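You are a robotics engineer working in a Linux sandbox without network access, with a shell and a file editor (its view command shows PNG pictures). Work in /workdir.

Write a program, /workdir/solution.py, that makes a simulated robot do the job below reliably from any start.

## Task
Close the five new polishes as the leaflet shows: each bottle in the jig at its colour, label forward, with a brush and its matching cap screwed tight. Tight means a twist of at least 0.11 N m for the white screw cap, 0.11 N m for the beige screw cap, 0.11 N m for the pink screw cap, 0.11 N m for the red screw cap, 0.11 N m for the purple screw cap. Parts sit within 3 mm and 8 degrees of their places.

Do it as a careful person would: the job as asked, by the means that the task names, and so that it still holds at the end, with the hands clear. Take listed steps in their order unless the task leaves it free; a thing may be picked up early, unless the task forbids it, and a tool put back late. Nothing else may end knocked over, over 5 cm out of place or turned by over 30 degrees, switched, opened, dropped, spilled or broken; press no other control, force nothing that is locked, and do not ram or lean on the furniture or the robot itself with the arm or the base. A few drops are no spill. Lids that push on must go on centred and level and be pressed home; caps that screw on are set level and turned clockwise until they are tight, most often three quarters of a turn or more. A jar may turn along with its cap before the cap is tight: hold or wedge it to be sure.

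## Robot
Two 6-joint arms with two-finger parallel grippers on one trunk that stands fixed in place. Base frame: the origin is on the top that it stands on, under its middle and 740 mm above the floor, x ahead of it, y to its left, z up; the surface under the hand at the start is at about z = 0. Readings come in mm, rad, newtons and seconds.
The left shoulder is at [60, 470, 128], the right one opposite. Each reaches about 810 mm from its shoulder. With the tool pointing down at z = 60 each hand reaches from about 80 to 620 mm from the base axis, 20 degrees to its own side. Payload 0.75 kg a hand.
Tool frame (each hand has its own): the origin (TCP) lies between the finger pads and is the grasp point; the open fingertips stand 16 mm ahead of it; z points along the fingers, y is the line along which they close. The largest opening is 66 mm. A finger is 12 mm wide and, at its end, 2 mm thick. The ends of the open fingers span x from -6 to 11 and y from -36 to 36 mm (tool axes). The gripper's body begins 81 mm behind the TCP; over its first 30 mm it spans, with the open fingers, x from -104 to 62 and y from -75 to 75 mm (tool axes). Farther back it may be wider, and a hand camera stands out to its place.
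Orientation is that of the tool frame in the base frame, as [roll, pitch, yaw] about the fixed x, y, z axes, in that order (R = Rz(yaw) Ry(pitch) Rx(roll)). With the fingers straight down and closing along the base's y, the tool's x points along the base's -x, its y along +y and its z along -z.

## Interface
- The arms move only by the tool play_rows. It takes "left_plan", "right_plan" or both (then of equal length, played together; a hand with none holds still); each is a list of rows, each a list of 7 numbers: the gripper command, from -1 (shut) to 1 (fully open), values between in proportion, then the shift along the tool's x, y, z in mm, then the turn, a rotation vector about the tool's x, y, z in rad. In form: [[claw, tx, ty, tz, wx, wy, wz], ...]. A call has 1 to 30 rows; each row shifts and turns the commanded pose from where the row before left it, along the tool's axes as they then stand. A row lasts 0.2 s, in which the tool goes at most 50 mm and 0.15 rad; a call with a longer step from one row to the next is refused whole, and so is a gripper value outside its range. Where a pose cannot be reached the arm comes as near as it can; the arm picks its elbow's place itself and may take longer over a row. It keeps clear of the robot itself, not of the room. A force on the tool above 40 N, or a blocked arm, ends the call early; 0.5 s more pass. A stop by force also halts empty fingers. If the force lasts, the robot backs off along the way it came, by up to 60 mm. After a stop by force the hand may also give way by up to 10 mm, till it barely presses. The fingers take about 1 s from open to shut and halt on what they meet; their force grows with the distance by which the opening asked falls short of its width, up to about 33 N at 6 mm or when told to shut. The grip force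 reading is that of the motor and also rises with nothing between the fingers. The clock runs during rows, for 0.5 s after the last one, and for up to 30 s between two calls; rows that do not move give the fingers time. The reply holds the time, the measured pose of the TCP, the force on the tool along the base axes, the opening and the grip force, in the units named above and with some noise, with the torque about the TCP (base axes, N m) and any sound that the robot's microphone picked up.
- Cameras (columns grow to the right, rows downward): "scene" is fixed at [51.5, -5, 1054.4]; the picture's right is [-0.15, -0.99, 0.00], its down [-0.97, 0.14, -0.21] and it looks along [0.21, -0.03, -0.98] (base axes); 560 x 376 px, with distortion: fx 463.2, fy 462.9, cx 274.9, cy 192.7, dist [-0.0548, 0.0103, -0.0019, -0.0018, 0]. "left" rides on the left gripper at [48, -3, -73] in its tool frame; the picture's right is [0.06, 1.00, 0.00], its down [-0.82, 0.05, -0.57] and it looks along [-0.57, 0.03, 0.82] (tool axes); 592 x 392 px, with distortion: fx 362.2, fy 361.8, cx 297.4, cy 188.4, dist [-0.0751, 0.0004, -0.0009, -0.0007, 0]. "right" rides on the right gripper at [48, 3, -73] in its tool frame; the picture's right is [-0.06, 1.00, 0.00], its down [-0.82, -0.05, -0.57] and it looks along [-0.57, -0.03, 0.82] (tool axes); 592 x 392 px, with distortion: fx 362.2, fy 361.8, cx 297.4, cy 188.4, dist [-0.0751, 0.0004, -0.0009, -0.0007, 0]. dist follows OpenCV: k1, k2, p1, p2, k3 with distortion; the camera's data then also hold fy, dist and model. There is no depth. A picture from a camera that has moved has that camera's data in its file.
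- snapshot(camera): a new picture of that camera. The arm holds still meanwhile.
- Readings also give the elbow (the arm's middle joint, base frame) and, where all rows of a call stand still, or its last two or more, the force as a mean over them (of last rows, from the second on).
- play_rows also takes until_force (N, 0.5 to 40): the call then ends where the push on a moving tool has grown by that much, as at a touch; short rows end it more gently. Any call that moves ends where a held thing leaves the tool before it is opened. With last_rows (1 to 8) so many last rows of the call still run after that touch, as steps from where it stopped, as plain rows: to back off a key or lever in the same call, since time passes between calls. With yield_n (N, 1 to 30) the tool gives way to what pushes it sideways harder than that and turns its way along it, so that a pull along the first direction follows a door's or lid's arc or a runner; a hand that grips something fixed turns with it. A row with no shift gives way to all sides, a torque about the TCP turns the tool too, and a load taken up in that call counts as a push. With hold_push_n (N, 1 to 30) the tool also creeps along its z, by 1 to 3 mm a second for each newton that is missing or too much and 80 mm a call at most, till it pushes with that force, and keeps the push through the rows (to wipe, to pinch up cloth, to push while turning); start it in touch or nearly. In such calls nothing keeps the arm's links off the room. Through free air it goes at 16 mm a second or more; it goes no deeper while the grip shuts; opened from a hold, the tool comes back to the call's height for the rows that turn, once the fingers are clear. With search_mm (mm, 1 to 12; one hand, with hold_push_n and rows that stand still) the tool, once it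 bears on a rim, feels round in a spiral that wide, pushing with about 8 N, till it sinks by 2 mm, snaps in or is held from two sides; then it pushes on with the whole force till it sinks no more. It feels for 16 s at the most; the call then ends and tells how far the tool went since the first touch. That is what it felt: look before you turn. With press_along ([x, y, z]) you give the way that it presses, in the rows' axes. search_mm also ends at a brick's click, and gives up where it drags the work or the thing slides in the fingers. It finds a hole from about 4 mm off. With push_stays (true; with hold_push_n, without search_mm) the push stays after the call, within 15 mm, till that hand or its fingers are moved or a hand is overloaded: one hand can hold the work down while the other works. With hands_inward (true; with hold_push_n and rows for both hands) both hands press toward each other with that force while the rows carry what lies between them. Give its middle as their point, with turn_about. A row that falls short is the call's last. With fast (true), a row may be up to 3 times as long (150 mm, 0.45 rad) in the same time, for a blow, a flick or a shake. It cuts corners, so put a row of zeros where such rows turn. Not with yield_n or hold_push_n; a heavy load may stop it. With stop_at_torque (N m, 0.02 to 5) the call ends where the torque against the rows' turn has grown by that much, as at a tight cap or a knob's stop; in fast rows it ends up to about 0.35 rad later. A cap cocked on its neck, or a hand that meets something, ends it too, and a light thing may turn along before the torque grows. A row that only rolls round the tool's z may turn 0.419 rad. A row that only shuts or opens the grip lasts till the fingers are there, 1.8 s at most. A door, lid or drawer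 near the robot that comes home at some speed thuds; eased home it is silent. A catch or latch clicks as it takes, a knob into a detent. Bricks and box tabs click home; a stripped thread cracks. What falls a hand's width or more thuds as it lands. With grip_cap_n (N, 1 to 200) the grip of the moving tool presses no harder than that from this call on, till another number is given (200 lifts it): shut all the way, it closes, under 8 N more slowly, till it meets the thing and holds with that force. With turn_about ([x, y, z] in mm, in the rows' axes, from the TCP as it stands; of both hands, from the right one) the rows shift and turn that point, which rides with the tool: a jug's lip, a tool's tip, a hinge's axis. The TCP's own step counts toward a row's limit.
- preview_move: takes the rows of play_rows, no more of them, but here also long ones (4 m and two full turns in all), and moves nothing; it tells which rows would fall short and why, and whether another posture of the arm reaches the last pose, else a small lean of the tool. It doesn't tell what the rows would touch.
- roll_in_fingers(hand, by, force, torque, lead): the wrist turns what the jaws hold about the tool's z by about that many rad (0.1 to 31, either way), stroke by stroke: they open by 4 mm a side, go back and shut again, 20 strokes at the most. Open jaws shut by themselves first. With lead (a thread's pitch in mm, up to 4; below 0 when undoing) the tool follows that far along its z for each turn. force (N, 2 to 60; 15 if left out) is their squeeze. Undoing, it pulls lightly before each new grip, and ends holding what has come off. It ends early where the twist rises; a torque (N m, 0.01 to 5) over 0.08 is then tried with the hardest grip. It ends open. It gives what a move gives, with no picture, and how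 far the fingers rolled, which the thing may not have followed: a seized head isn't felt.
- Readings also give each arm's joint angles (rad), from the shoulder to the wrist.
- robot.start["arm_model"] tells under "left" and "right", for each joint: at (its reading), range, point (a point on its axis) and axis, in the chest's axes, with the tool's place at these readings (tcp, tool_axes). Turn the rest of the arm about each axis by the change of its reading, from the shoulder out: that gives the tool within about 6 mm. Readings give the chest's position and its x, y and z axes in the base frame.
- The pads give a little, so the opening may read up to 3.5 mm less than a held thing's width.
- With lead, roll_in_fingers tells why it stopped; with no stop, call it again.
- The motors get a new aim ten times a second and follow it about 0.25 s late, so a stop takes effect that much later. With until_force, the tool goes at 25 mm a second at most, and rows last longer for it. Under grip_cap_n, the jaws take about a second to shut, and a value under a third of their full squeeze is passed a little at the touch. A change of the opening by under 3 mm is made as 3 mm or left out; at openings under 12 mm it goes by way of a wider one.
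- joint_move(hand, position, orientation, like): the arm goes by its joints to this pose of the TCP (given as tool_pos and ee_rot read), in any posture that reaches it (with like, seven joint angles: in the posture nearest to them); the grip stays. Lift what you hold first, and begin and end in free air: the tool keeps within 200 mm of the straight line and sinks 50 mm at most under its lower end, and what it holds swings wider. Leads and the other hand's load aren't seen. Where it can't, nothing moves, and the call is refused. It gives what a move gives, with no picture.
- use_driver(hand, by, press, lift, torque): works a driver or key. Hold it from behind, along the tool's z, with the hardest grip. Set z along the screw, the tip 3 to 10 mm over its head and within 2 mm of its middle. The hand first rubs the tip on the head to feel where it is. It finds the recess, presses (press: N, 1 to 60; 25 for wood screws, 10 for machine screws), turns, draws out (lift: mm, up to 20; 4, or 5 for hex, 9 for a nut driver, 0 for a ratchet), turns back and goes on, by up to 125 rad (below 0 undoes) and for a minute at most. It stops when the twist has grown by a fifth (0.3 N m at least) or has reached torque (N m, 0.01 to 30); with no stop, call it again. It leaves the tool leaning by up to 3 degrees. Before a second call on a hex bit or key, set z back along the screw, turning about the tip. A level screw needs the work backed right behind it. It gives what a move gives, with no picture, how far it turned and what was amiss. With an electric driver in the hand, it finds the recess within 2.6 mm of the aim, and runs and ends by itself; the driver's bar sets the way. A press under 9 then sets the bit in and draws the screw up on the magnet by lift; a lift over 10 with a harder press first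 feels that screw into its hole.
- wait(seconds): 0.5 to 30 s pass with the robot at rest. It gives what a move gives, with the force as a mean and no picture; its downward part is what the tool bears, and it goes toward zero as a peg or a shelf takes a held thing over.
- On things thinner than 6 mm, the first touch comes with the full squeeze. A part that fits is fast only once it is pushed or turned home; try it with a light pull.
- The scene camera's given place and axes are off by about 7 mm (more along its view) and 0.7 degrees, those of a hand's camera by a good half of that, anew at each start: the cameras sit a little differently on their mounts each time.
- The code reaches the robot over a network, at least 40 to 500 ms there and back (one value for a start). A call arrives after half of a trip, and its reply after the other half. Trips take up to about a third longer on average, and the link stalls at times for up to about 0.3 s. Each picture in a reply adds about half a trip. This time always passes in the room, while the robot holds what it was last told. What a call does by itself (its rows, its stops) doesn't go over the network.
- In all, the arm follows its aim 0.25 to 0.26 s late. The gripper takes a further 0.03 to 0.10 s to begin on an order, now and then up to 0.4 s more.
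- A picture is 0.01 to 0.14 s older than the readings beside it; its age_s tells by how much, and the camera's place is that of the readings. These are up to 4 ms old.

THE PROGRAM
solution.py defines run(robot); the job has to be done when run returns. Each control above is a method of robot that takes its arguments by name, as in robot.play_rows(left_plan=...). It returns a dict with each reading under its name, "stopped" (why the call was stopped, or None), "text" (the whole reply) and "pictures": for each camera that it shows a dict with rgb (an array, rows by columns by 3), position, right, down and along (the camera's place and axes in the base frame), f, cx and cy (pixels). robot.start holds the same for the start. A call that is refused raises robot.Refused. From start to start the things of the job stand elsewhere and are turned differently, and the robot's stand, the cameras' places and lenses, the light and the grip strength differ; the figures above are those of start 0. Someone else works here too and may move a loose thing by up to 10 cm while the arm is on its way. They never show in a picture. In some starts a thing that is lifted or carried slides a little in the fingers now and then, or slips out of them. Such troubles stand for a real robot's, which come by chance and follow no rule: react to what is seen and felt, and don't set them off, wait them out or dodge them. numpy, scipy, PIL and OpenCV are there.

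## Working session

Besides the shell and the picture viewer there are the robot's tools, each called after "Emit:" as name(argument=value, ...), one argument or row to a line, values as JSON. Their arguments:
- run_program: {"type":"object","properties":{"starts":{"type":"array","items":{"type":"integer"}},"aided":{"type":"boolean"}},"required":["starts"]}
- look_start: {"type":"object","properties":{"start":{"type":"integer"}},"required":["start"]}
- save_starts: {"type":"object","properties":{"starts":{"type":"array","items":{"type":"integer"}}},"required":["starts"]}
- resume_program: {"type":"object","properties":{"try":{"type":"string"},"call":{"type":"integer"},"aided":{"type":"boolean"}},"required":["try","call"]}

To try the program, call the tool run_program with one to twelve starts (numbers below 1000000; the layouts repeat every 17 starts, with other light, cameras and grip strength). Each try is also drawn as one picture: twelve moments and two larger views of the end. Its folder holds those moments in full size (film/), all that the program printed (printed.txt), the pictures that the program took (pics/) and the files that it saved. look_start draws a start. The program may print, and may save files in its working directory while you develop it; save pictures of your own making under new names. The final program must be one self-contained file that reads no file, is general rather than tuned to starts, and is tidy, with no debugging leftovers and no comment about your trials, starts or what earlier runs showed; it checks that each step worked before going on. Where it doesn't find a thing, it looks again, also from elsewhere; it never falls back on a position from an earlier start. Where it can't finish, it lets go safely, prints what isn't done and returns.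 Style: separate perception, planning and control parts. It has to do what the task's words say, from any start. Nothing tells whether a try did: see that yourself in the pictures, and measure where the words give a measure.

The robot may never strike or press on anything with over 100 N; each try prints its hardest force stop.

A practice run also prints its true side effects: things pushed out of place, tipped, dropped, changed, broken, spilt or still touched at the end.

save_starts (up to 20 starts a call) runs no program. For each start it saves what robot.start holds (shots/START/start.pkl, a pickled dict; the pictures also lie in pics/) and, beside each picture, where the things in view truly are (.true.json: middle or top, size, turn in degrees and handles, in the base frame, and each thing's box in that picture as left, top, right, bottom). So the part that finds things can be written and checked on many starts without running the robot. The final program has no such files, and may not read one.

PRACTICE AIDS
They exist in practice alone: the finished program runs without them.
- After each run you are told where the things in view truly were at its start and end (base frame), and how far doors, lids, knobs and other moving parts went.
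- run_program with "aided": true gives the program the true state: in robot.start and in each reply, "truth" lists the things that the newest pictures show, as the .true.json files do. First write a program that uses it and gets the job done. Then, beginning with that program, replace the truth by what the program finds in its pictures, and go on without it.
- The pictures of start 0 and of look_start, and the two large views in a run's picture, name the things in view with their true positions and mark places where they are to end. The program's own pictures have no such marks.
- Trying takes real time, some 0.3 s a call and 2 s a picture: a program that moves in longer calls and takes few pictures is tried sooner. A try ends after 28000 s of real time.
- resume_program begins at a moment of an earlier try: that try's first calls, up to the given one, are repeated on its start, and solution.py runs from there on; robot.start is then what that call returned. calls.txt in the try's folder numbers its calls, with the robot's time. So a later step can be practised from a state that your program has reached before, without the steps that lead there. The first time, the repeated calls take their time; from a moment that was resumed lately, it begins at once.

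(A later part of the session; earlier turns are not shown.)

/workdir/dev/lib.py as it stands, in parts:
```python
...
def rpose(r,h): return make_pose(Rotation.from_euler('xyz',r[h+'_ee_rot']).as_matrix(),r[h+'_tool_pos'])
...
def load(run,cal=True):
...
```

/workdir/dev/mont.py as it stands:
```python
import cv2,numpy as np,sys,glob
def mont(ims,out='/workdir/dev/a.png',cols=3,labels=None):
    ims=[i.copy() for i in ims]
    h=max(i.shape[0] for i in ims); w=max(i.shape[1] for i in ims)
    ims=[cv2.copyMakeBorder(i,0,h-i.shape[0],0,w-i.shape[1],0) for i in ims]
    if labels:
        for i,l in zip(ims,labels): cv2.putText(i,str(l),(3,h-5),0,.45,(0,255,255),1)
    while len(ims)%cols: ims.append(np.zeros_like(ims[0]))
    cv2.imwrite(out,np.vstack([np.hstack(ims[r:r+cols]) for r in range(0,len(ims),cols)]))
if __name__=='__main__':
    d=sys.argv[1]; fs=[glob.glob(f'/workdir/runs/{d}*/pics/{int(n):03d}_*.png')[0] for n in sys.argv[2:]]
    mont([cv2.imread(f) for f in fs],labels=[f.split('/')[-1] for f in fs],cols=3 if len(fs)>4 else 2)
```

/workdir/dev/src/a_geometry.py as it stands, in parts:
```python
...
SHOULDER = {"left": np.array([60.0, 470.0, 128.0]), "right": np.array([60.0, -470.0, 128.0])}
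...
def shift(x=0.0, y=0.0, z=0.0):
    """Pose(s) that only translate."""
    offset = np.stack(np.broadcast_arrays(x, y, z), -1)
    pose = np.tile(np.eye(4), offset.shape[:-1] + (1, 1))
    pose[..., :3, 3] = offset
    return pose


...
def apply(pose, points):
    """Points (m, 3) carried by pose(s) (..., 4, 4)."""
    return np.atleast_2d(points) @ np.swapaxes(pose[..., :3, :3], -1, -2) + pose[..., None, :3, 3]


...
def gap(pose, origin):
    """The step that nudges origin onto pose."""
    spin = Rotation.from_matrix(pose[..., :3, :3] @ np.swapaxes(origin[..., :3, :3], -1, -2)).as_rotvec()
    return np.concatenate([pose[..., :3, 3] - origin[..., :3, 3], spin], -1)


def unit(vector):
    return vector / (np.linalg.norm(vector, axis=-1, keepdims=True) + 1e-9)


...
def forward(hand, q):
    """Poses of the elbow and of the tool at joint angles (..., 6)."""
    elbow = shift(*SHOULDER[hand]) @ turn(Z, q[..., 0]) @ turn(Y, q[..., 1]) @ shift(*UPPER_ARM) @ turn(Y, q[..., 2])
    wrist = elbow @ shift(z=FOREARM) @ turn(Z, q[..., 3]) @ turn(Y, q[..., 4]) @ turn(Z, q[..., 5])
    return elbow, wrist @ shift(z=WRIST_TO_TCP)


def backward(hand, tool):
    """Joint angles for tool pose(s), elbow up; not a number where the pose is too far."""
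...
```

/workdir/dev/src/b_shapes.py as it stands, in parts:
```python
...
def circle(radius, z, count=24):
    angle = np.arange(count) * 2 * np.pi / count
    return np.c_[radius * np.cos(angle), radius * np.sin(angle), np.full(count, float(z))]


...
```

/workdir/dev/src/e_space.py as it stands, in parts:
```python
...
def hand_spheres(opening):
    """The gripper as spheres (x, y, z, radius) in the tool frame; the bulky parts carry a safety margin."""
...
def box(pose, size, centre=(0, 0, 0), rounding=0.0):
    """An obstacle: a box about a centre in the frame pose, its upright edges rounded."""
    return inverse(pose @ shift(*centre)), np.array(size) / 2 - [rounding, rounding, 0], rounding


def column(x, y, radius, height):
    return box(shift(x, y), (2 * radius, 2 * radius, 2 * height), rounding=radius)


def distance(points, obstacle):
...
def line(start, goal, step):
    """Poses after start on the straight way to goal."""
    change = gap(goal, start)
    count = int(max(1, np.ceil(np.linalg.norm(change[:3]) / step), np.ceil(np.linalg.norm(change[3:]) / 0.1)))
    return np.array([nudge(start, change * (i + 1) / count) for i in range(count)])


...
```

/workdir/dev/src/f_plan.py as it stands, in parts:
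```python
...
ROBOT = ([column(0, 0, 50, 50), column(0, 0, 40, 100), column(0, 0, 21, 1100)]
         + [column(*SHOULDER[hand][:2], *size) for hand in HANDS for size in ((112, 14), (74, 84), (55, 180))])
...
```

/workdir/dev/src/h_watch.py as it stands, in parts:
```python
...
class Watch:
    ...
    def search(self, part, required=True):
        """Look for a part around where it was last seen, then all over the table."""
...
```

View /tmp/a.png

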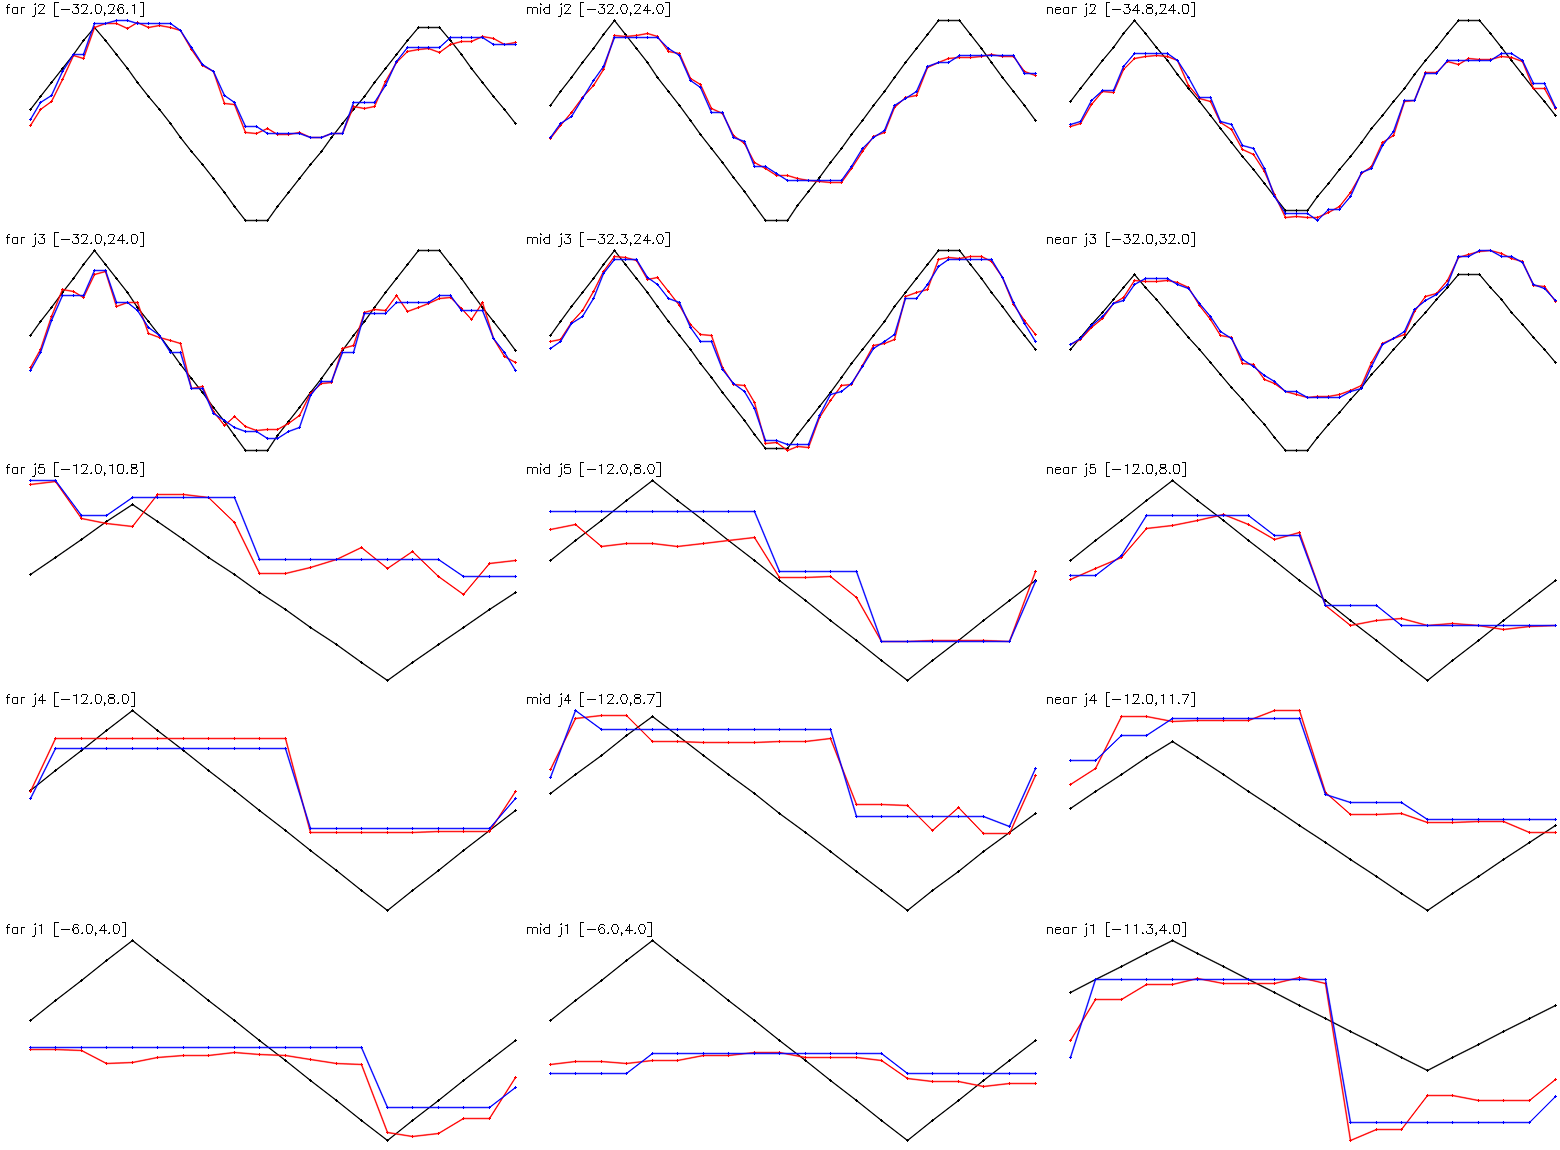

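```bash
cd /workdir/dev; python - <<'E'
from lib import *
D=pickle.load(open('../runs/016_start0/exp.pkl','rb'))
np.set_printoptions(precision=1,suppress=True,linewidth=220,floatmode='fixed')
for tag,js in (('near',(3,0)),('mid',(4,3))):
  for j in js:
    S=[d for d in D if d[1]==tag and d[2]==j]
    print(tag,j)
    for d in S:
        C=forward('right',d[4])[1]; P=rpose(d[6],'right'); g=gap(C,P)
        print('  ',1000*(d[4]-S[0][4])[j],'dq',1000*(np.delete(d[6]['right_joint angles'],2)-np.delete(S[0][6]['right_joint angles'],2)),'err',g[:3],1000*g[3:],d[6].get('right_mean force'))
E
```

```text
near 3
   0.0 dq [0.0 0.0 0.0 0.0 0.0 0.0] err [1.9 1.8 1.5] [-3.1  1.1 -1.5] [2.21, 1.81, -0.04]
   2.0 dq [1.0 0.0 0.0 0.0 0.0 1.0] err [1.9 1.9 1.5] [-2.6  1.6 -4.5] [1.53, 0.98, -1.24]
   4.0 dq [ 0.0  0.0  0.0  3.0  5.0 -2.0] err [2.6 2.4 1.6] [-1.7 -4.2 -4.1] [-0.52, -0.09, -1.6]
   6.0 dq [ 0.0  0.0  0.0  3.0  5.0 -2.0] err [2.3 2.6 1.5] [-0.3 -2.9 -4.9] [-0.89, -0.14, -1.39]
   8.0 dq [3.0 0.0 0.0 5.0 7.0 0.0] err [2.3 2.4 1.4] [ 1.1 -1.7 -5.7] [-0.7, -0.65, -0.43]
   6.0 dq [1.0 0.0 0.0 5.0 7.0 0.0] err [2.4 2.2 1.4] [-0.3 -2.9 -4.9] [-1.05, -0.35, 0.44]
   4.0 dq [1.0 0.0 0.0 5.0 7.0 0.0] err [2.6 1.9 1.3] [-1.7 -4.2 -4.1] [-0.69, 0.23, -0.09]
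   2.0 dq [1.0 0.0 0.0 5.0 7.0 0.0] err [2.8 1.7 1.3] [-3.1 -5.4 -3.4] [-0.15, 0.07, 0.18]
   0.0 dq [-4.0  0.0  0.0  5.0  5.0 -6.0] err [2.5 2.2 1.3] [-4.4 -6.6 -2.6] [-0.33, 0.29, -0.06]
   -2.0 dq [-4.0  0.0  0.0  5.0  5.0 -6.0] err [2.7 2.0 1.3] [-5.8 -7.8 -1.9] [-0.28, 0.35, -0.11]
   -4.0 dq [ 1.0  0.0  0.0 -4.0  4.0  3.0] err [2.2 1.7 1.1] [-4.5 -1.4  0.2] [1.82, 1.27, 0.51]
   -6.0 dq [ 0.0  0.0  0.0 -5.0  4.0  1.0] err [2.3 1.7 1.1] [-4.4 -1.3  1.3] [1.92, 1.81, 0.55]
   -8.0 dq [ 0.0  0.0  0.0 -5.0  4.0  1.0] err [2.7 1.5 1.2] [-5.8 -2.6  2.1] [1.72, 1.84, 0.52]
   -10.0 dq [ 0.0  0.0  0.0 -5.0  2.0  1.0] err [2.9 1.4 1.3] [-7.2 -3.8  2.8] [1.74, 1.69, 0.62]
   -12.000000000000002 dq [-2.0  0.0  0.0 -7.0  7.0 -6.0] err [3.1 2.6 1.5] [-3.7 -6.1 -2.8] [-1.92, -1.5, -1.04]
   -10.000000000000002 dq [-2.0  0.0  0.0 -7.0  7.0 -6.0] err [2.8 2.8 1.5] [-2.4 -4.9 -3.6] [-0.6, 0.2, 0.12]
   -8.000000000000002 dq [-2.0  0.0  0.0 -7.0  7.0 -6.0] err [2.5 3.0 1.4] [-1.0 -3.6 -4.4] [-0.61, -0.58, -0.84]
   -6.000000000000002 dq [-2.0  0.0  0.0 -7.0  7.0 -6.0] err [2.1 3.2 1.3] [ 0.4 -2.4 -5.1] [-0.74, -1.46, -1.1]
   -4.000000000000002 dq [ 1.0  0.0  0.0 -7.0  7.0  0.0] err [2.5 2.6 1.0] [ 1.8 -1.2 -5.9] [0.12, -0.55, 0.41]
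   -2.0000000000000018 dq [ 1.0  0.0  0.0 -7.0  7.0  0.0] err [2.3 2.9 1.0] [ 3.2  0.0 -6.6] [0.22, -0.33, 0.52]
near 0
   0.0 dq [0.0 0.0 0.0 0.0 0.0 0.0] err [2.1 3.0 1.0] [ 3.2  0.0 -5.6] [0.28, -0.51, 0.25]
   1.0000000000000009 dq [6.0 0.0 0.0 0.0 0.0 5.0] err [2.0 2.3 1.1] [ 1.1  0.9 -4.8] [-0.48, -0.86, 0.32]
   2.0000000000000018 dq [6.0 0.0 0.0 0.0 0.0 5.0] err [1.9 2.4 1.0] [ 1.1  0.9 -3.8] [0.38, -0.9, 0.18]
   3.0000000000000027 dq [6.0 0.0 0.0 0.0 0.0 5.0] err [1.7 2.6 1.0] [ 1.9  1.5 -2.6] [-0.29, -0.65, -0.03]
   4.0000000000000036 dq [ 6.0  0.0  0.0  0.0 -2.0  5.0] err [1.6 2.8 1.0] [ 1.9  1.5 -1.6] [-0.1, -0.66, 0.25]
   3.0000000000000027 dq [ 6.0  0.0  0.0  0.0 -2.0  5.0] err [1.7 2.5 1.0] [ 1.9  1.5 -2.6] [-0.09, -0.48, 0.05]
   2.0000000000000018 dq [ 6.0  0.0  0.0  0.0 -2.0  5.0] err [1.8 2.3 1.0] [ 1.9  1.5 -3.6] [-0.13, -0.67, 0.4]
   1.0000000000000009 dq [ 6.0  0.0  0.0  0.0 -2.0  5.0] err [1.9 2.2 1.0] [ 1.9  1.5 -4.6] [0.13, -0.42, 0.22]
   0.0 dq [ 6.0  0.0  0.0  0.0 -2.0  5.0] err [2.1 2.0 1.0] [ 1.9  1.5 -5.6] [-0.25, -0.51, 0.07]
   -1.0000000000000009 dq [ 6.0  0.0  0.0  0.0 -2.0  5.0] err [2.2 1.8 1.0] [ 1.9  1.5 -6.6] [-0.12, -0.77, -0.04]
   -2.0000000000000018 dq [ 6.0  0.0  0.0  0.0 -2.0  5.0] err [2.3 1.6 0.9] [ 1.9  1.5 -9.6] [-0.48, -0.41, 0.13]
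   -3.0000000000000027 dq [-5.0  0.0  0.0  7.0 -2.0 -4.0] err [2.2 2.3 0.9] [-3.4 -3.1 -5.0] [0.68, 0.2, 0.24]
   -4.0000000000000036 dq [-5.0  0.0  0.0  7.0 -2.0 -4.0] err [2.4 2.1 0.9] [-3.4 -3.1 -6.0] [1.22, 0.51, 0.08]
   -5.000000000000004 dq [-5.0  0.0  0.0  7.0 -2.0 -4.0] err [2.6 1.9 0.9] [-3.4 -3.1 -7.0] [0.28, 0.02, 0.18]
   -6.000000000000005 dq [-5.0  0.0  0.0  7.0 -2.0 -4.0] err [2.7 1.8 0.9] [-1.8 -1.7 -7.6] [0.17, 0.13, 0.06]
   -5.000000000000004 dq [-5.0  0.0  0.0  7.0 -2.0 -4.0] err [2.6 1.9 0.9] [-1.8 -1.7 -6.6] [0.1, -0.12, -0.08]
   -4.0000000000000036 dq [-5.0  0.0  0.0  7.0 -2.0 -4.0] err [2.3 2.1 0.9] [-1.8 -1.7 -5.6] [0.23, -0.29, 0.03]
   -3.0000000000000027 dq [-5.0  0.0  0.0  7.0 -2.0 -4.0] err [2.2 2.2 0.8] [-1.8 -1.7 -4.6] [-0.42, -0.5, 0.18]
   -2.0000000000000018 dq [-5.0  0.0  0.0  7.0 -2.0 -4.0] err [2.0 2.4 0.8] [-1.8 -1.7 -3.6] [-0.41, 0.03, 0.07]
   -1.0000000000000009 dq [-3.0  0.0  0.0  7.0 -2.0 -2.0] err [2.1 2.4 0.9] [-1.8 -1.7 -2.6] [0.8, 0.43, -0.02]
mid 4
   0.0 dq [0.0 0.0 0.0 0.0 0.0 0.0] err [1.3 1.0 0.9] [ 3.0 -5.9  0.6] [-1.13, -1.39, -0.59]
   2.0000000000000018 dq [0.0 0.0 0.0 0.0 0.0 0.0] err [1.0 0.5 0.8] [ 0.3 -6.5  0.3] [-0.62, -0.55, -0.2]
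   4.0000000000000036 dq [0.0 0.0 0.0 0.0 0.0 0.0] err [0.8 0.1 0.6] [-3.1 -4.3  0.3] [0.0, -0.72, -0.94]
   6.000000000000005 dq [ 0.0  0.0 -2.0  0.0  0.0  0.0] err [ 0.5 -0.2  0.4] [-3.7 -1.6  0.6] [-0.5, -0.96, -1.26]
   8.000000000000007 dq [ 0.0  0.0 -2.0  0.0  0.0  0.0] err [ 0.3 -0.5  0.3] [-5.4 -0.5  0.6] [0.79, 1.26, 0.28]
   6.000000000000005 dq [0.0 0.0 0.0 0.0 0.0 0.0] err [ 0.5 -0.2  0.5] [-3.7 -1.6  0.6] [1.08, 1.22, 0.01]
   4.0000000000000036 dq [0.0 0.0 0.0 0.0 0.0 0.0] err [0.8 0.1 0.5] [-2.0 -2.6  0.6] [-0.6, -0.83, -1.13]
   2.0000000000000018 dq [ 0.0 -2.0 -2.0  0.0  0.0  0.0] err [1.0 0.4 0.5] [-0.3 -3.7  0.6] [-0.46, -0.88, -1.26]
   0.0 dq [ 0.0 -2.0 -2.0  0.0  0.0  0.0] err [1.2 0.8 0.4] [ 1.4 -4.8  0.6] [-1.17, -1.61, -1.67]
   -2.0000000000000018 dq [ 0.0 -2.0 -2.0  0.0 -6.0  0.0] err [0.8 0.0 0.1] [-2.2 -4.8  0.2] [0.02, 0.48, 0.28]
   -4.0000000000000036 dq [ 0.0 -2.0 -2.0  2.0 -6.0  0.0] err [1.0 0.3 0.2] [-0.5 -5.9  0.2] [-0.11, 0.8, 0.36]
   -6.000000000000005 dq [ 0.0  0.0 -2.0  2.0 -6.0  0.0] err [1.1 0.6 0.3] [ 1.1 -7.0  0.2] [-1.3, -1.82, -0.06]
   -8.000000000000007 dq [ 0.0  0.0 -2.0  2.0 -6.0  0.0] err [1.2 0.8 0.2] [ 1.1 -7.0  0.2] [-1.51, -2.22, -0.3]
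   -10.000000000000009 dq [ -1.0   0.0  -2.0   2.0 -13.0  -2.0] err [0.8 0.0 0.0] [-1.4 -5.4  0.2] [0.52, 0.48, 0.49]
   -12.00000000000001 dq [ -1.0   0.0  -2.0   2.0 -13.0  -2.0] err [1.1 0.4 0.1] [-0.8 -8.1 -0.2] [-0.46, 0.33, 0.3]
   -10.000000000000009 dq [ -1.0   0.0  -3.0   2.0 -13.0  -2.0] err [ 0.7 -0.1  0.0] [-2.4 -7.0 -0.2] [-0.17, 0.01, 0.37]
   -8.000000000000007 dq [ -1.0   0.0  -3.0   4.0 -13.0  -2.0] err [ 0.5 -0.4 -0.1] [-4.1 -5.9 -0.2] [-0.47, -0.34, -0.02]
   -6.000000000000005 dq [ -1.0   0.0  -2.0   2.0 -13.0  -2.0] err [ 0.3 -0.7 -0.1] [-5.8 -4.9 -0.2] [0.75, 1.52, -0.15]
   -4.0000000000000036 dq [ -1.0   0.0  -2.0   2.0 -13.0  -2.0] err [ 0.1 -1.0 -0.2] [-7.5 -3.8 -0.2] [0.93, 1.25, 0.42]
   -2.0000000000000018 dq [-1.0 -2.0 -2.0 -1.0 -7.0 -2.0] err [ 0.1 -0.3 -0.3] [-2.0 -2.6 -1.4] [-0.18, -0.14, -0.81]
mid 3
   0.0 dq [0.0 0.0 0.0 0.0 0.0 0.0] err [-0.2 -0.1 -0.3] [-1.0 -1.1 -2.2] [-0.08, -0.41, -0.55]
   2.0 dq [ 1.0  0.0 -1.0  7.0  1.0  0.0] err [ 0.6 -0.2 -0.3] [-3.5 -3.1 -0.9] [-0.75, -1.02, -0.81]
   4.0 dq [1.0 0.0 0.0 5.0 1.0 0.0] err [ 0.4  0.0 -0.2] [-2.5 -1.6 -2.7] [1.16, 1.2, 0.5]
   6.0 dq [1.0 0.0 0.0 5.0 0.0 0.0] err [ 0.1  0.2 -0.2] [-1.5 -0.0 -3.5] [0.81, 1.5, 0.39]
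   8.0 dq [1.0 0.0 0.0 5.0 0.0 0.0] err [-0.2  0.4 -0.2] [ 1.4  2.6 -3.9] [-0.05, -0.24, 0.05]
   6.0 dq [1.0 0.0 0.0 5.0 0.0 0.0] err [ 0.1  0.2 -0.2] [ 0.4  1.1 -3.1] [0.08, -0.21, 0.23]
   4.0 dq [1.0 0.0 0.0 5.0 0.0 0.0] err [ 0.4 -0.1 -0.2] [-0.6 -0.5 -2.3] [0.15, -0.4, 0.39]
   1.9999999999999996 dq [1.0 0.0 0.0 5.0 0.0 0.0] err [ 0.6 -0.2 -0.3] [-1.6 -2.0 -1.5] [0.15, -0.39, -0.2]
   -4.3368086899420177e-16 dq [1.0 0.0 0.0 5.0 0.0 0.0] err [ 0.9 -0.4 -0.2] [-2.6 -3.6 -0.7] [0.61, 1.54, 0.5]
   -2.0000000000000004 dq [1.0 0.0 0.0 5.0 0.0 0.0] err [ 1.2 -0.5 -0.2] [-3.6 -5.1  0.1] [0.33, 0.57, 0.02]
   -4.0 dq [1.0 0.0 0.0 5.0 0.0 0.0] err [ 1.5 -0.7 -0.2] [-4.6 -6.7  0.8] [-0.05, 0.71, 0.07]
   -6.0 dq [0.0 0.0 0.0 5.0 0.0 0.0] err [ 0.9 -0.6  0.0] [-5.6 -8.2  2.6] [-0.33, -0.08, -0.1]
   -8.0 dq [ 0.0  0.0  0.0 -4.0 -2.0  4.0] err [-0.3 -0.2  0.0] [-5.0 -3.6  2.6] [1.62, 1.86, 0.61]
   -10.0 dq [ 0.0  0.0  0.0 -4.0 -2.0  4.0] err [ 0.0 -0.4  0.1] [-6.0 -5.1  3.4] [1.97, 1.9, 0.48]
   -12.0 dq [ 0.0  0.0  2.0 -4.0 -2.0  4.0] err [ 0.4 -0.5  0.2] [-7.0 -6.7  4.2] [1.78, 2.22, 0.99]
   -10.0 dq [ 0.0  0.0  2.0 -4.0 -2.0  4.0] err [ 0.1 -0.2  0.3] [-4.9 -3.5  3.7] [1.32, 2.09, 0.79]
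   -8.0 dq [ 0.0  0.0  2.0 -4.0 -2.0  5.0] err [ 0.2 -0.2  0.3] [-5.0 -3.6  2.6] [0.98, 1.39, 0.65]
   -6.0 dq [ 0.0  0.0  2.0 -4.0 -4.0  5.0] err [-0.0 -0.1  0.3] [-2.9 -0.4  2.2] [0.9, 1.25, 0.23]
   -4.0 dq [ 0.0  0.0  2.0 -5.0 -4.0  5.0] err [-0.3  0.1  0.4] [-1.9  1.2  1.4] [0.85, 1.09, 0.5]
   -2.0000000000000004 dq [ 0.0  0.0  2.0  1.0 -2.0  4.0] err [0.3 0.2 0.0] [-3.7 -1.6  1.6] [-1.12, -1.24, -0.78]
```

```bash
cd /workdir/dev; cat > t42.py <<'E'
from lib import *
import re,collections
D=pickle.load(open('../runs/015_start1/exp.pkl','rb'))
free=[];edge_=[]
why=collections.Counter()
for _,t,q,r in D:
    m=re.search(r'\(row (\d+): ([^;]*); short by ([0-9.]+) mm and ([0-9.]+)',r['text'])
    if r['text'].startswith('every'): free.append(t)
    elif m:
        why[m[2],int(m[1])>=8]+=1
        row=int(m[1])
        if row>=8 and 'body' in m[2]: edge_.append((shift(z=(100,60,30,0)[row-8]+float(m[3]))@t,float(m[3]),row))
    else: why[r['text'][:80]]+=1
free=np.array(free); E=np.array([e[0] for e in edge_])
if __name__=='__main__':
    print(why); print(collections.Counter(e[1] for e in edge_))
    body=hand_spheres(31)
    def room(T,obs): 
        P=apply(T,body[:,:3]); d=np.array([distance(P,o)-body[:,3] for o in obs]); return d
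    for name,sel,obs in (('base',lambda T:T[:,1,3]<-230,ROBOT[6:]),('mast',lambda T:T[:,1,3]>-230,ROBOT[:3])):
        e=E[sel(E)]; f=free[sel(free)]
        de=room(e,obs); df=room(f,obs)
        print(name,len(e),len(f),'edge pct',np.percentile(de.min((0,2)),[0,10,25,50,75,90,100]),'free pct',np.percentile(df.min((0,2)),[0,2,5,10,25,50]))
        nf=len(body)-14-3-4-4-3
        for k in np.argsort(-de.min((0,2)))[:25]:
            o,s=np.unravel_index(de[:,k].argmin(),de[:,k].shape); print('  ',round(de[o,k,s],1),o,body[s],apply(e[k],body[s,:3])[0],backward('right',e[k]))
E
python t42.py
```

```text
Counter({("the arm would meet the robot's body", True): 435, ("the arm would meet the robot's body", False): 42, ('the arm is stretched', False): 2})
Counter({8.0: 20, 14.0: 20, 11.0: 19, 9.0: 18, 5.0: 18, 13.0: 18, 28.0: 18, 15.0: 17, 17.0: 17, 30.0: 15, 16.0: 15, 19.0: 15, 6.0: 15, 29.0: 14, 20.0: 14, 32.0: 13, 27.0: 13, 26.0: 13, 25.0: 13, 22.0: 13, 10.0: 12, 23.0: 12, 4.0: 12, 31.0: 11, 18.0: 11, 24.0: 11, 21.0: 10, 7.0: 10, 12.0: 8, 33.0: 4, 36.0: 4, 50.0: 3, 35.0: 2, 48.0: 2, 40.0: 1, 34.0: 1, 51.0: 1, 43.0: 1, 47.0: 1})
base 337 396 edge pct [-39.62 -15.22  -7.01   9.29  21.13  29.82  44.67] free pct [-19.43   0.88   9.42  18.95  30.48  47.25]
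   44.7 0 [ 8.5 17.5 16.5  0. ] [ 196.47 -506.81   47.68] [-0.84 -0.03  2.45  0.46  1.42 -2.72]
   43.8 1 [-2.  17.5 16.5  0. ] [ 135.08 -379.18   79.02] [ 0.64 -0.04  2.35  0.21  1.61 -2.93]
   42.5 0 [ 11.68 -23.86   1.5    0.  ] [ 202.38 -518.37   32.35] [-0.23 -0.39  2.67 -0.03  0.84  0.71]
   41.3 1 [ 8.5 17.5 16.5  0. ] [ 171.37 -499.98   85.19] [ 0.08 -0.23  2.42 -0.24  1.5  -0.35]
   39.0 1 [ 18.67  39.17 -30.     1.8 ] [ 170.01 -447.33   98.02] [ 0.26 -0.42  2.58 -0.16  1.17 -0.6 ]
   38.8 1 [  9.56 -19.62  11.5    0.  ] [ 166.91 -434.18   86.63] [ 0.24 -0.48  2.52  0.12  1.37  0.38]
   38.8 0 [  8.5 -17.5  16.5   0. ] [ 190.3  -511.53   43.86] [-0.53 -0.27  2.52  0.2   1.19  0.48]
   38.3 2 [ 13. -62. -87.  19.] [ 155.69 -528.73  169.61] [-0.46 -0.42  2.53  0.23  1.27  0.69]
   37.8 2 [-19.  62. -87.  19.] [ 169.86 -449.55  170.98] [ 0.26 -0.38  2.51  0.26  1.32 -2.56]
   36.9 0 [ -2.  -17.5  16.5   0. ] [ 192.31 -466.89   44.81] [-0.32 -0.26  2.53  0.29  1.26  0.51]
   36.6 2 [ 13. -62. -87.  19.] [ 170.49 -475.32  149.47] [-0.24 -0.15  2.54  0.56  1.45  0.5 ]
   36.0 0 [  8.5 -17.5  16.5   0. ] [ 131.93 -363.54   46.01] [ 0.86 -0.44  2.6   0.12  1.12  0.61]
   35.9 1 [ 48.   0. -78.  14.] [ 179.42 -503.02   84.83] [-0.26 -0.46  2.8   0.04  0.53 -0.12]
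   35.7 1 [  8.5 -17.5  16.5   0. ] [ 128.15 -384.18   87.11] [ 0.62 -0.41  2.49  0.2   1.44  0.43]
   35.7 1 [-4.12 19.62 11.5   0.  ] [ 163.51 -437.91   93.63] [-0.37 -0.16  2.47  0.4   1.59 -2.74]
   35.2 0 [  3.25 -17.5   16.5    0.  ] [ 194.77 -472.53   40.88] [-0.35 -0.25  2.54  0.28  1.21  0.53]
   35.0 1 [ 13. -62. -87.  19.] [ 163.89 -422.56  120.1 ] [ 0.9  -0.52  2.76 -0.22  0.77  0.95]
   34.9 1 [ 13. -62. -87.  19.] [ -14.68 -370.06  102.09] [ 2.43 -0.16  2.62 -0.66  1.06  2.41]
   34.6 1 [ 8.5 17.5 16.5  0. ] [ 151.26 -411.12   84.5 ] [ 0.69 -0.03  2.34 -0.14  1.63 -0.14]
   34.5 1 [-2.  17.5 16.5  0. ] [  36.14 -364.48   88.95] [ 1.49 -0.36  2.47  0.22  1.5  -2.74]
   34.5 2 [-19.  62. -87.  19.] [ 165.74 -446.9   185.38] [ 0.3  -0.4   2.49  0.27  1.43 -2.59]
   34.0 1 [ 8.5 17.5 16.5  0. ] [  35.97 -366.32   94.3 ] [ 2.16 -0.24  2.42 -0.24  1.57 -0.33]
   33.4 2 [ 13. -62. -87.  19.] [ 162.31 -437.2   144.56] [ 0.02 -0.19  2.58  0.6   1.36  0.57]
   32.4 1 [ 18.67 -39.17 -30.     1.8 ] [  89.2  -367.82   95.3 ] [ 0.86 -0.2   2.56  0.4   1.31  0.49]
   32.3 2 [-30.  -45.5 -50.    3. ] [ 148.46 -452.11  156.8 ] [ 0.19 -0.47  2.52 -0.17  1.42  2.69]
mast 98 225 edge pct [-55.81 -34.25 -27.2  -19.51  -8.14   0.15  15.47] free pct [-35.03 -19.54 -11.83  -7.53   5.91  26.48]
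   15.5 0 [ 10.62 -21.74   6.5    0.  ] [-10.53 -63.53  55.66] [ 2.07  0.34  1.87 -0.68  1.19 -1.01]
   11.6 0 [ 10.62 -21.74   6.5    0.  ] [-15.43 -59.31  52.65] [ 1.86  0.16  2.   -0.33  0.83 -1.98]
   10.5 0 [ 10.62 -21.74   6.5    0.  ] [ 52.36 -30.08  51.45] [1.46 0.17 2.05 0.33 0.5  2.54]
   9.2 1 [ 29.  -45.5 -50.    3. ] [-32.1  -35.2  109.51] [ 1.82  0.21  1.9  -0.15  0.95 -2.07]
   4.7 1 [-30.   45.5 -50.    3. ] [ 38.39 -28.34  78.71] [ 1.46  0.34  1.86  0.18  0.73 -0.61]
   3.1 2 [-19. -62. -87.  19.] [ 29.35 -31.54 128.78] [ 1.43  0.33  1.88  0.6   1.19 -2.18]
   1.8 1 [  8.5 -17.5  16.5   0. ] [ -4.95 -41.48  92.57] [ 2.12  0.25  1.95 -0.98  1.15 -1.09]
   1.1 2 [-19.  62. -87.  19.] [-12.53 -39.18 120.54] [1.67 0.25 1.92 0.07 1.02 0.86]
   0.5 1 [ 14.  -29.5 -10.    0.6] [ 36.13 -19.56  97.  ] [ 1.63  0.13  1.98 -0.24  0.64 -2.62]
   0.3 1 [ 13.  62. -87.  19.] [-27.88 -36.84 118.26] [ 1.88  0.3   1.87 -0.3   1.13  2.18]
   0.1 1 [-30.   45.5 -50.    3. ] [ 39.86  15.5  101.38] [ 1.41  0.36  1.9   0.92  0.39 -1.27]
   -1.2 1 [11.68 23.86  1.5   0.  ] [  7.06 -38.14  97.38] [1.67 0.1  1.94 0.18 0.81 2.61]
   -1.6 1 [ 13.7  -28.75  -8.5    0.51] [37.6  10.18 98.33] [1.41 0.23 1.97 0.94 0.46 1.82]
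   -1.7 0 [  8.5 -17.5  16.5   0. ] [ 29.37 -38.4   43.3 ] [1.56 0.17 2.   0.12 0.65 2.84]
   -1.9 1 [ 10.62 -21.74   6.5    0.  ] [29.58 24.02 89.3 ] [1.34 0.61 1.31 0.75 1.34 1.3 ]
   -2.7 2 [ 13. -62. -87.  19.] [ 17.83 -32.77 133.59] [ 1.56  0.23  1.95 -0.14  0.64 -2.78]
   -3.1 2 [-30.   45.5 -50.    3. ] [ -3.93 -20.49 217.68] [ 1.76  0.09  1.7  -0.19  1.21  0.95]
   -3.8 2 [ 48.   0. -78.  14.] [ 15.32 -27.22 143.22] [ 1.72  0.22  1.89 -0.08  0.88 -2.74]
   -4.5 1 [  9.56 -19.62  11.5    0.  ] [23.73 26.45 95.52] [1.32 0.57 1.38 0.83 1.3  1.3 ]
   -5.7 2 [ 13.  62. -87.  19.] [  4.61 -33.97 129.02] [ 1.85  0.4   1.66 -0.12  1.4   2.82]
   -7.2 1 [-19. -62. -87.  19.] [  1.44 -51.77 100.58] [ 1.69  0.23  2.07 -0.68  0.63 -1.74]
   -7.5 0 [  3.25 -15.5   16.5    0.  ] [ 37.58 -15.65  42.54] [1.38 0.36 1.76 0.61 0.92 1.58]
   -7.9 1 [-21.67  39.17 -30.     1.8 ] [ 31.71 -12.    86.41] [ 1.51  0.47  1.5   0.09  1.11 -0.98]
   -7.9 1 [ 23.   -42.83 -40.     2.4 ] [28.72 -6.89 94.48] [ 1.56  0.57  1.32 -0.    1.25  1.87]
   -8.0 1 [ 13. -62. -87.  19.] [  8.62 -37.34 110.95] [ 1.57  0.32  1.85  0.15  1.13 -2.49]
```

```bash
cd /workdir/dev; cat > t43.py <<'E'
from t42 import *
body=hand_spheres(31)
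T=np.concatenate([free,E]); P=apply(T,body[:,:3]); R=np.broadcast_to(body[:,3],P.shape[:2]); idx=np.broadcast_to(np.arange(len(body)),P.shape[:2])
def col(k): return (0,0,0) if body[k,3]<4 else (255,0,0) if body[k,3]==19 else (0,160,0) if body[k,3]==14 else (0,0,255) if body[k,3]<20 else (200,0,200)
ims=[]
for c in (SHOULDER['right'][:2],np.zeros(2)):
    im=np.full((900,700,3),255,np.uint8)
    for g in range(0,300,20): cv2.line(im,(3*g,0),(3*g,900),(220,220,220)); cv2.line(im,(0,900-3*g),(700,900-3*g),(220,220,220)); cv2.putText(im,str(g),(3*g,895),0,0.35,(0,0,0)); cv2.putText(im,str(g),(0,900-3*g),0,0.35,(0,0,0))
    r=np.hypot(*(P[...,:2]-c).T).T-R
    for a,z,k in zip(r.ravel(),P[...,2].ravel(),idx.ravel()):
        if a<150: cv2.circle(im,(int(3*a),int(900-3*z)),1,col(k),-1)
    ims.append(im)
cv2.imwrite('/tmp/a.png',np.hstack(ims))
ims=[]
for z0,z1 in ((0,25),(25,50),(50,80),(80,110),(110,150),(150,200)):
    im=np.full((520,520,3),255,np.uint8); m=(P[...,2]>z0)&(P[...,2]<=z1); Q=P[m]-SHOULDER['right']*[1,1,0]
    Q=Q-unit(Q*[1,1,0])*R[m][:,None]
    for rr in (50,100,150): cv2.circle(im,(260,260),int(1.6*rr),(200,200,200))
    for p,k in zip(Q,idx[m]): cv2.circle(im,(int(260-1.6*p[1]),int(260-1.6*p[0])),1,col(k),-1)
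    cv2.putText(im,f'{z0}-{z1}',(5,510),0,0.6,(0,0,0)); ims.append(im)
cv2.imwrite('/tmp/b.png',np.vstack([np.hstack(ims[:3]),np.hstack(ims[3:])]))
E
python t43.py
```

```text
(no output)
```

View /tmp/a.png

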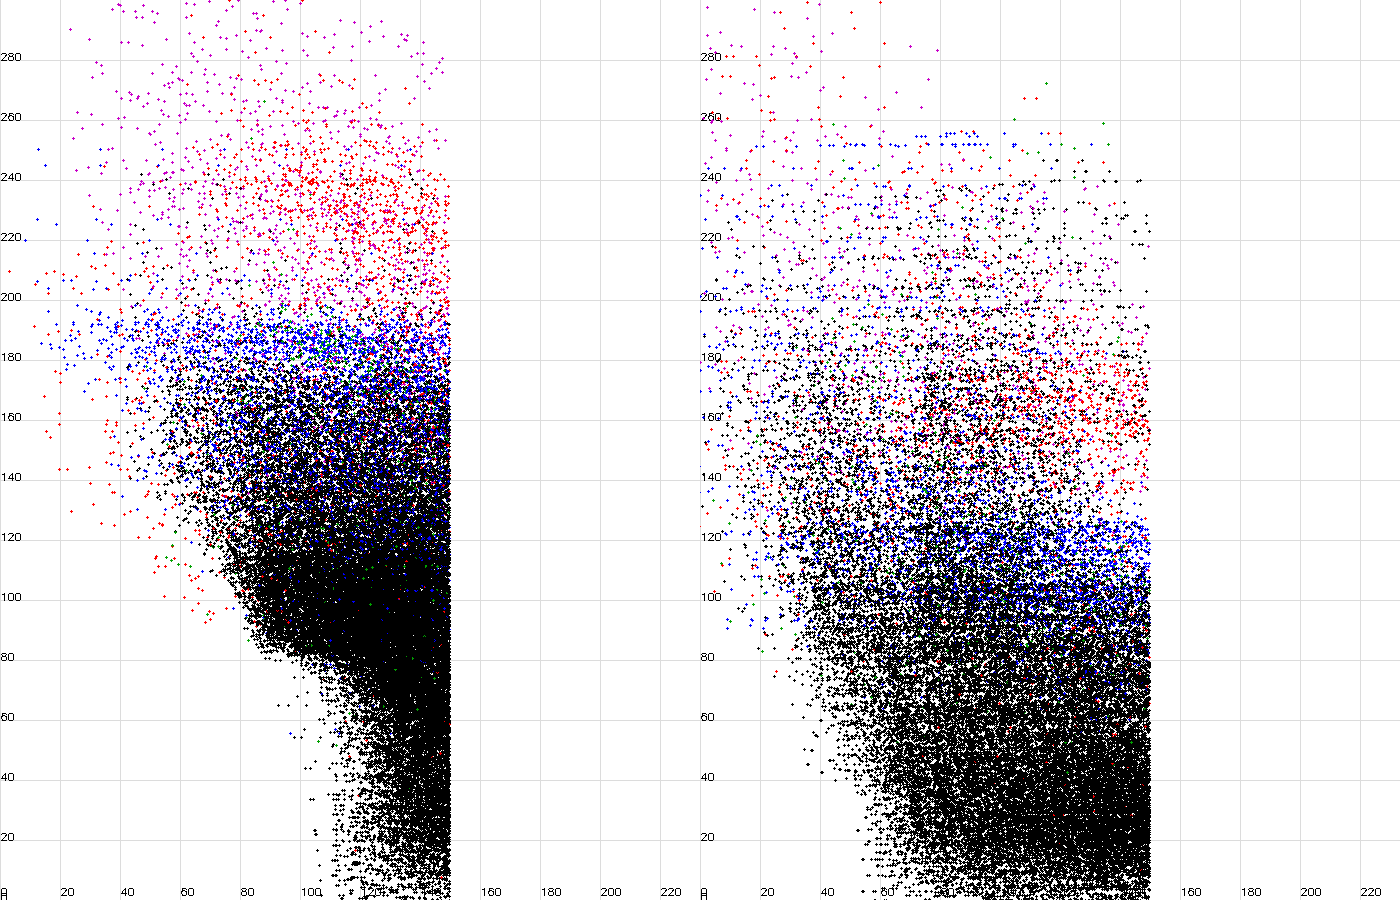

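View /tmp/b.png

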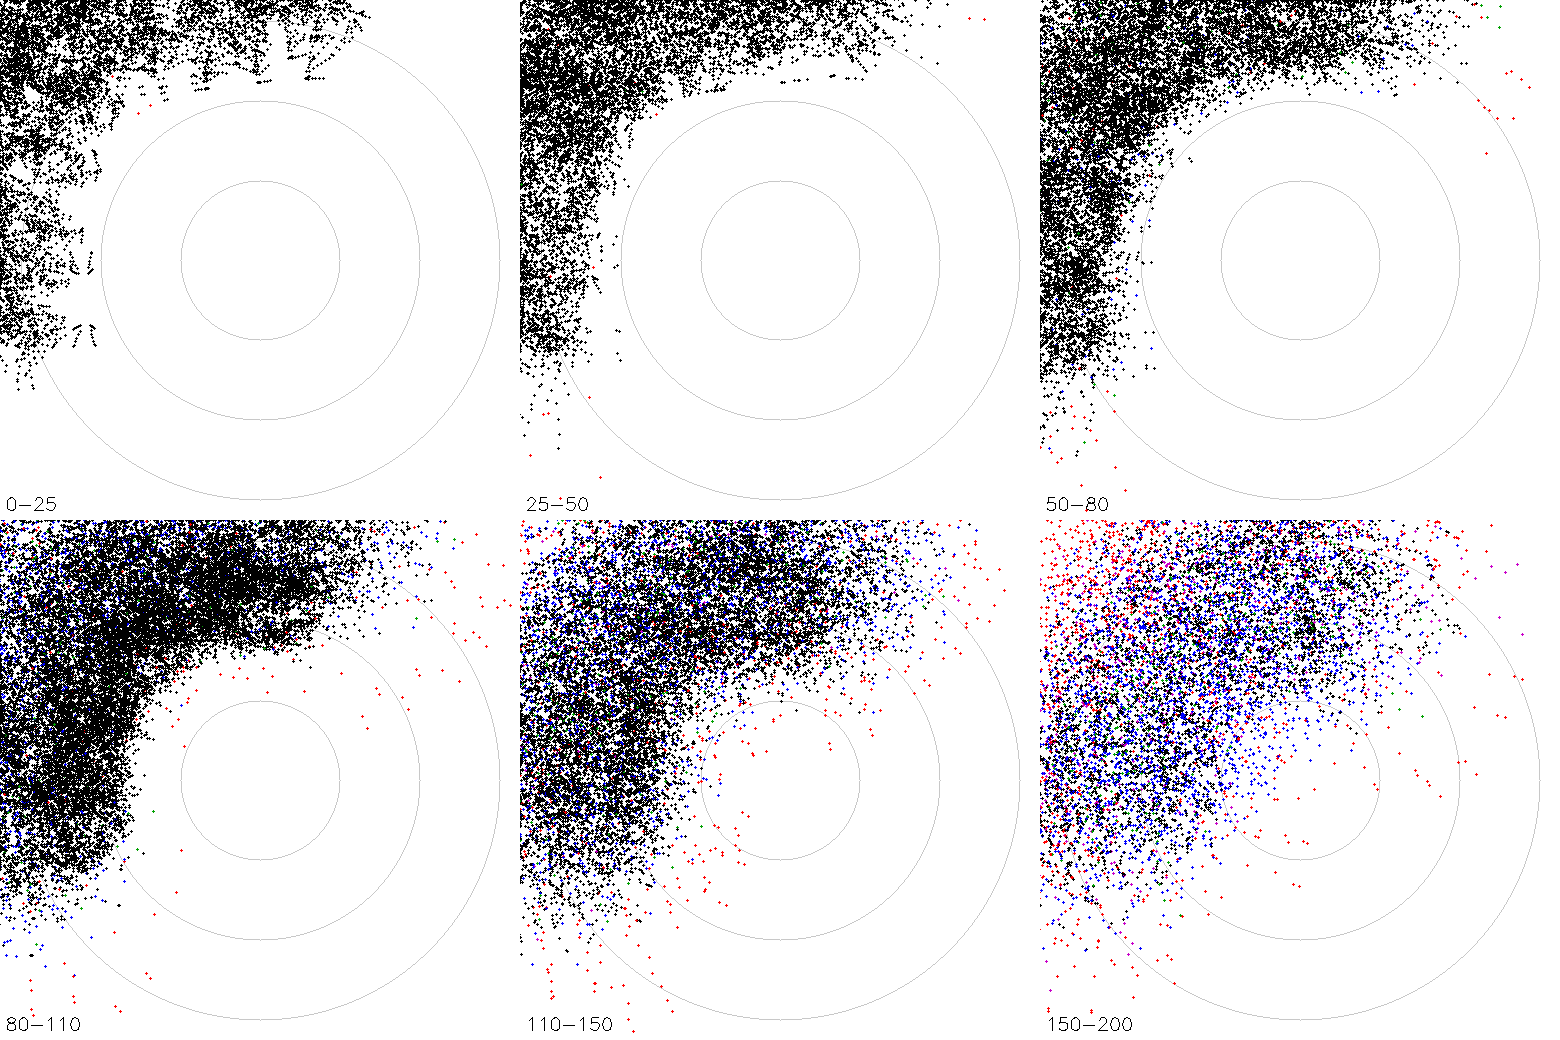

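```bash
cd /workdir/dev; cat > t44.py <<'E'
from t42 import *
from scipy.optimize import minimize
body=hand_spheres(31)
e=E[E[:,1,3]<-230]; f=free[free[:,1,3]<-230]
def d_spheres(T,S,obs): 
    P=apply(T,S[:,:3]); return np.min([(distance(P,o)-S[:,3]).min(1) for o in obs],0)
def modelA(x,T):
    obs=[box(shift(60,-470),(2*x[0],2*x[1],2*x[2]),rounding=abs(x[3])),column(60,-470,x[4],x[5])]
    return d_spheres(T,body,obs)
def modelB(x,T):
    obs=[box(shift(60,-470),(2*x[0],2*x[1],2*x[2]),rounding=abs(x[3]))]
    S=np.array([[0,0,x[4],x[5]],[0,0,x[6],x[7]],[0,x[8],x[9],x[10]],[0,-x[8],x[9],x[10]],[x[11],0,x[12],x[13]],[x[14],0,x[15],x[16]]])
    return d_spheres(T,S,obs)
for M,x0 in ((modelA,[115,115,80,40,80,170]),(modelB,[100,100,70,10,0,25,-50,40,50,-85,25,48,-78,20,-90,-110,20])):
    r=least_squares(lambda x:np.r_[M(x,e),np.minimum(M(x,f),0),0.01*(x-x0)],np.array(x0,float),loss='soft_l1',f_scale=3,diff_step=1e-2,max_nfev=60)
    print(r.x); print('edge',np.percentile(M(r.x,e),[0,2,10,25,50,75,90,98,100]),'free',np.percentile(M(r.x,f),[0,2,5,10,25,50]))
E
python t44.py
```

```text
[116.36 110.22  82.58 105.83  22.7  200.11]
edge [-27.57  -8.93  -5.42  -2.09   0.64   3.81   7.47  10.72  13.66] free [-17.34 -11.72  -7.57  -3.34   5.67  20.33]
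[ 153.61  152.44  119.4   144.34   -4.07  -15.06  -51.99    0.73   31.81  -86.59  -10.12   46.66  -79.6   -31.59 -158.46  -86.58  -57.41]
edge [-21.   -16.26  -6.28  -2.62   0.41   4.06   9.04  21.56  78.86] free [-28.02  -5.94  -1.7    2.83  13.83  27.73]
```

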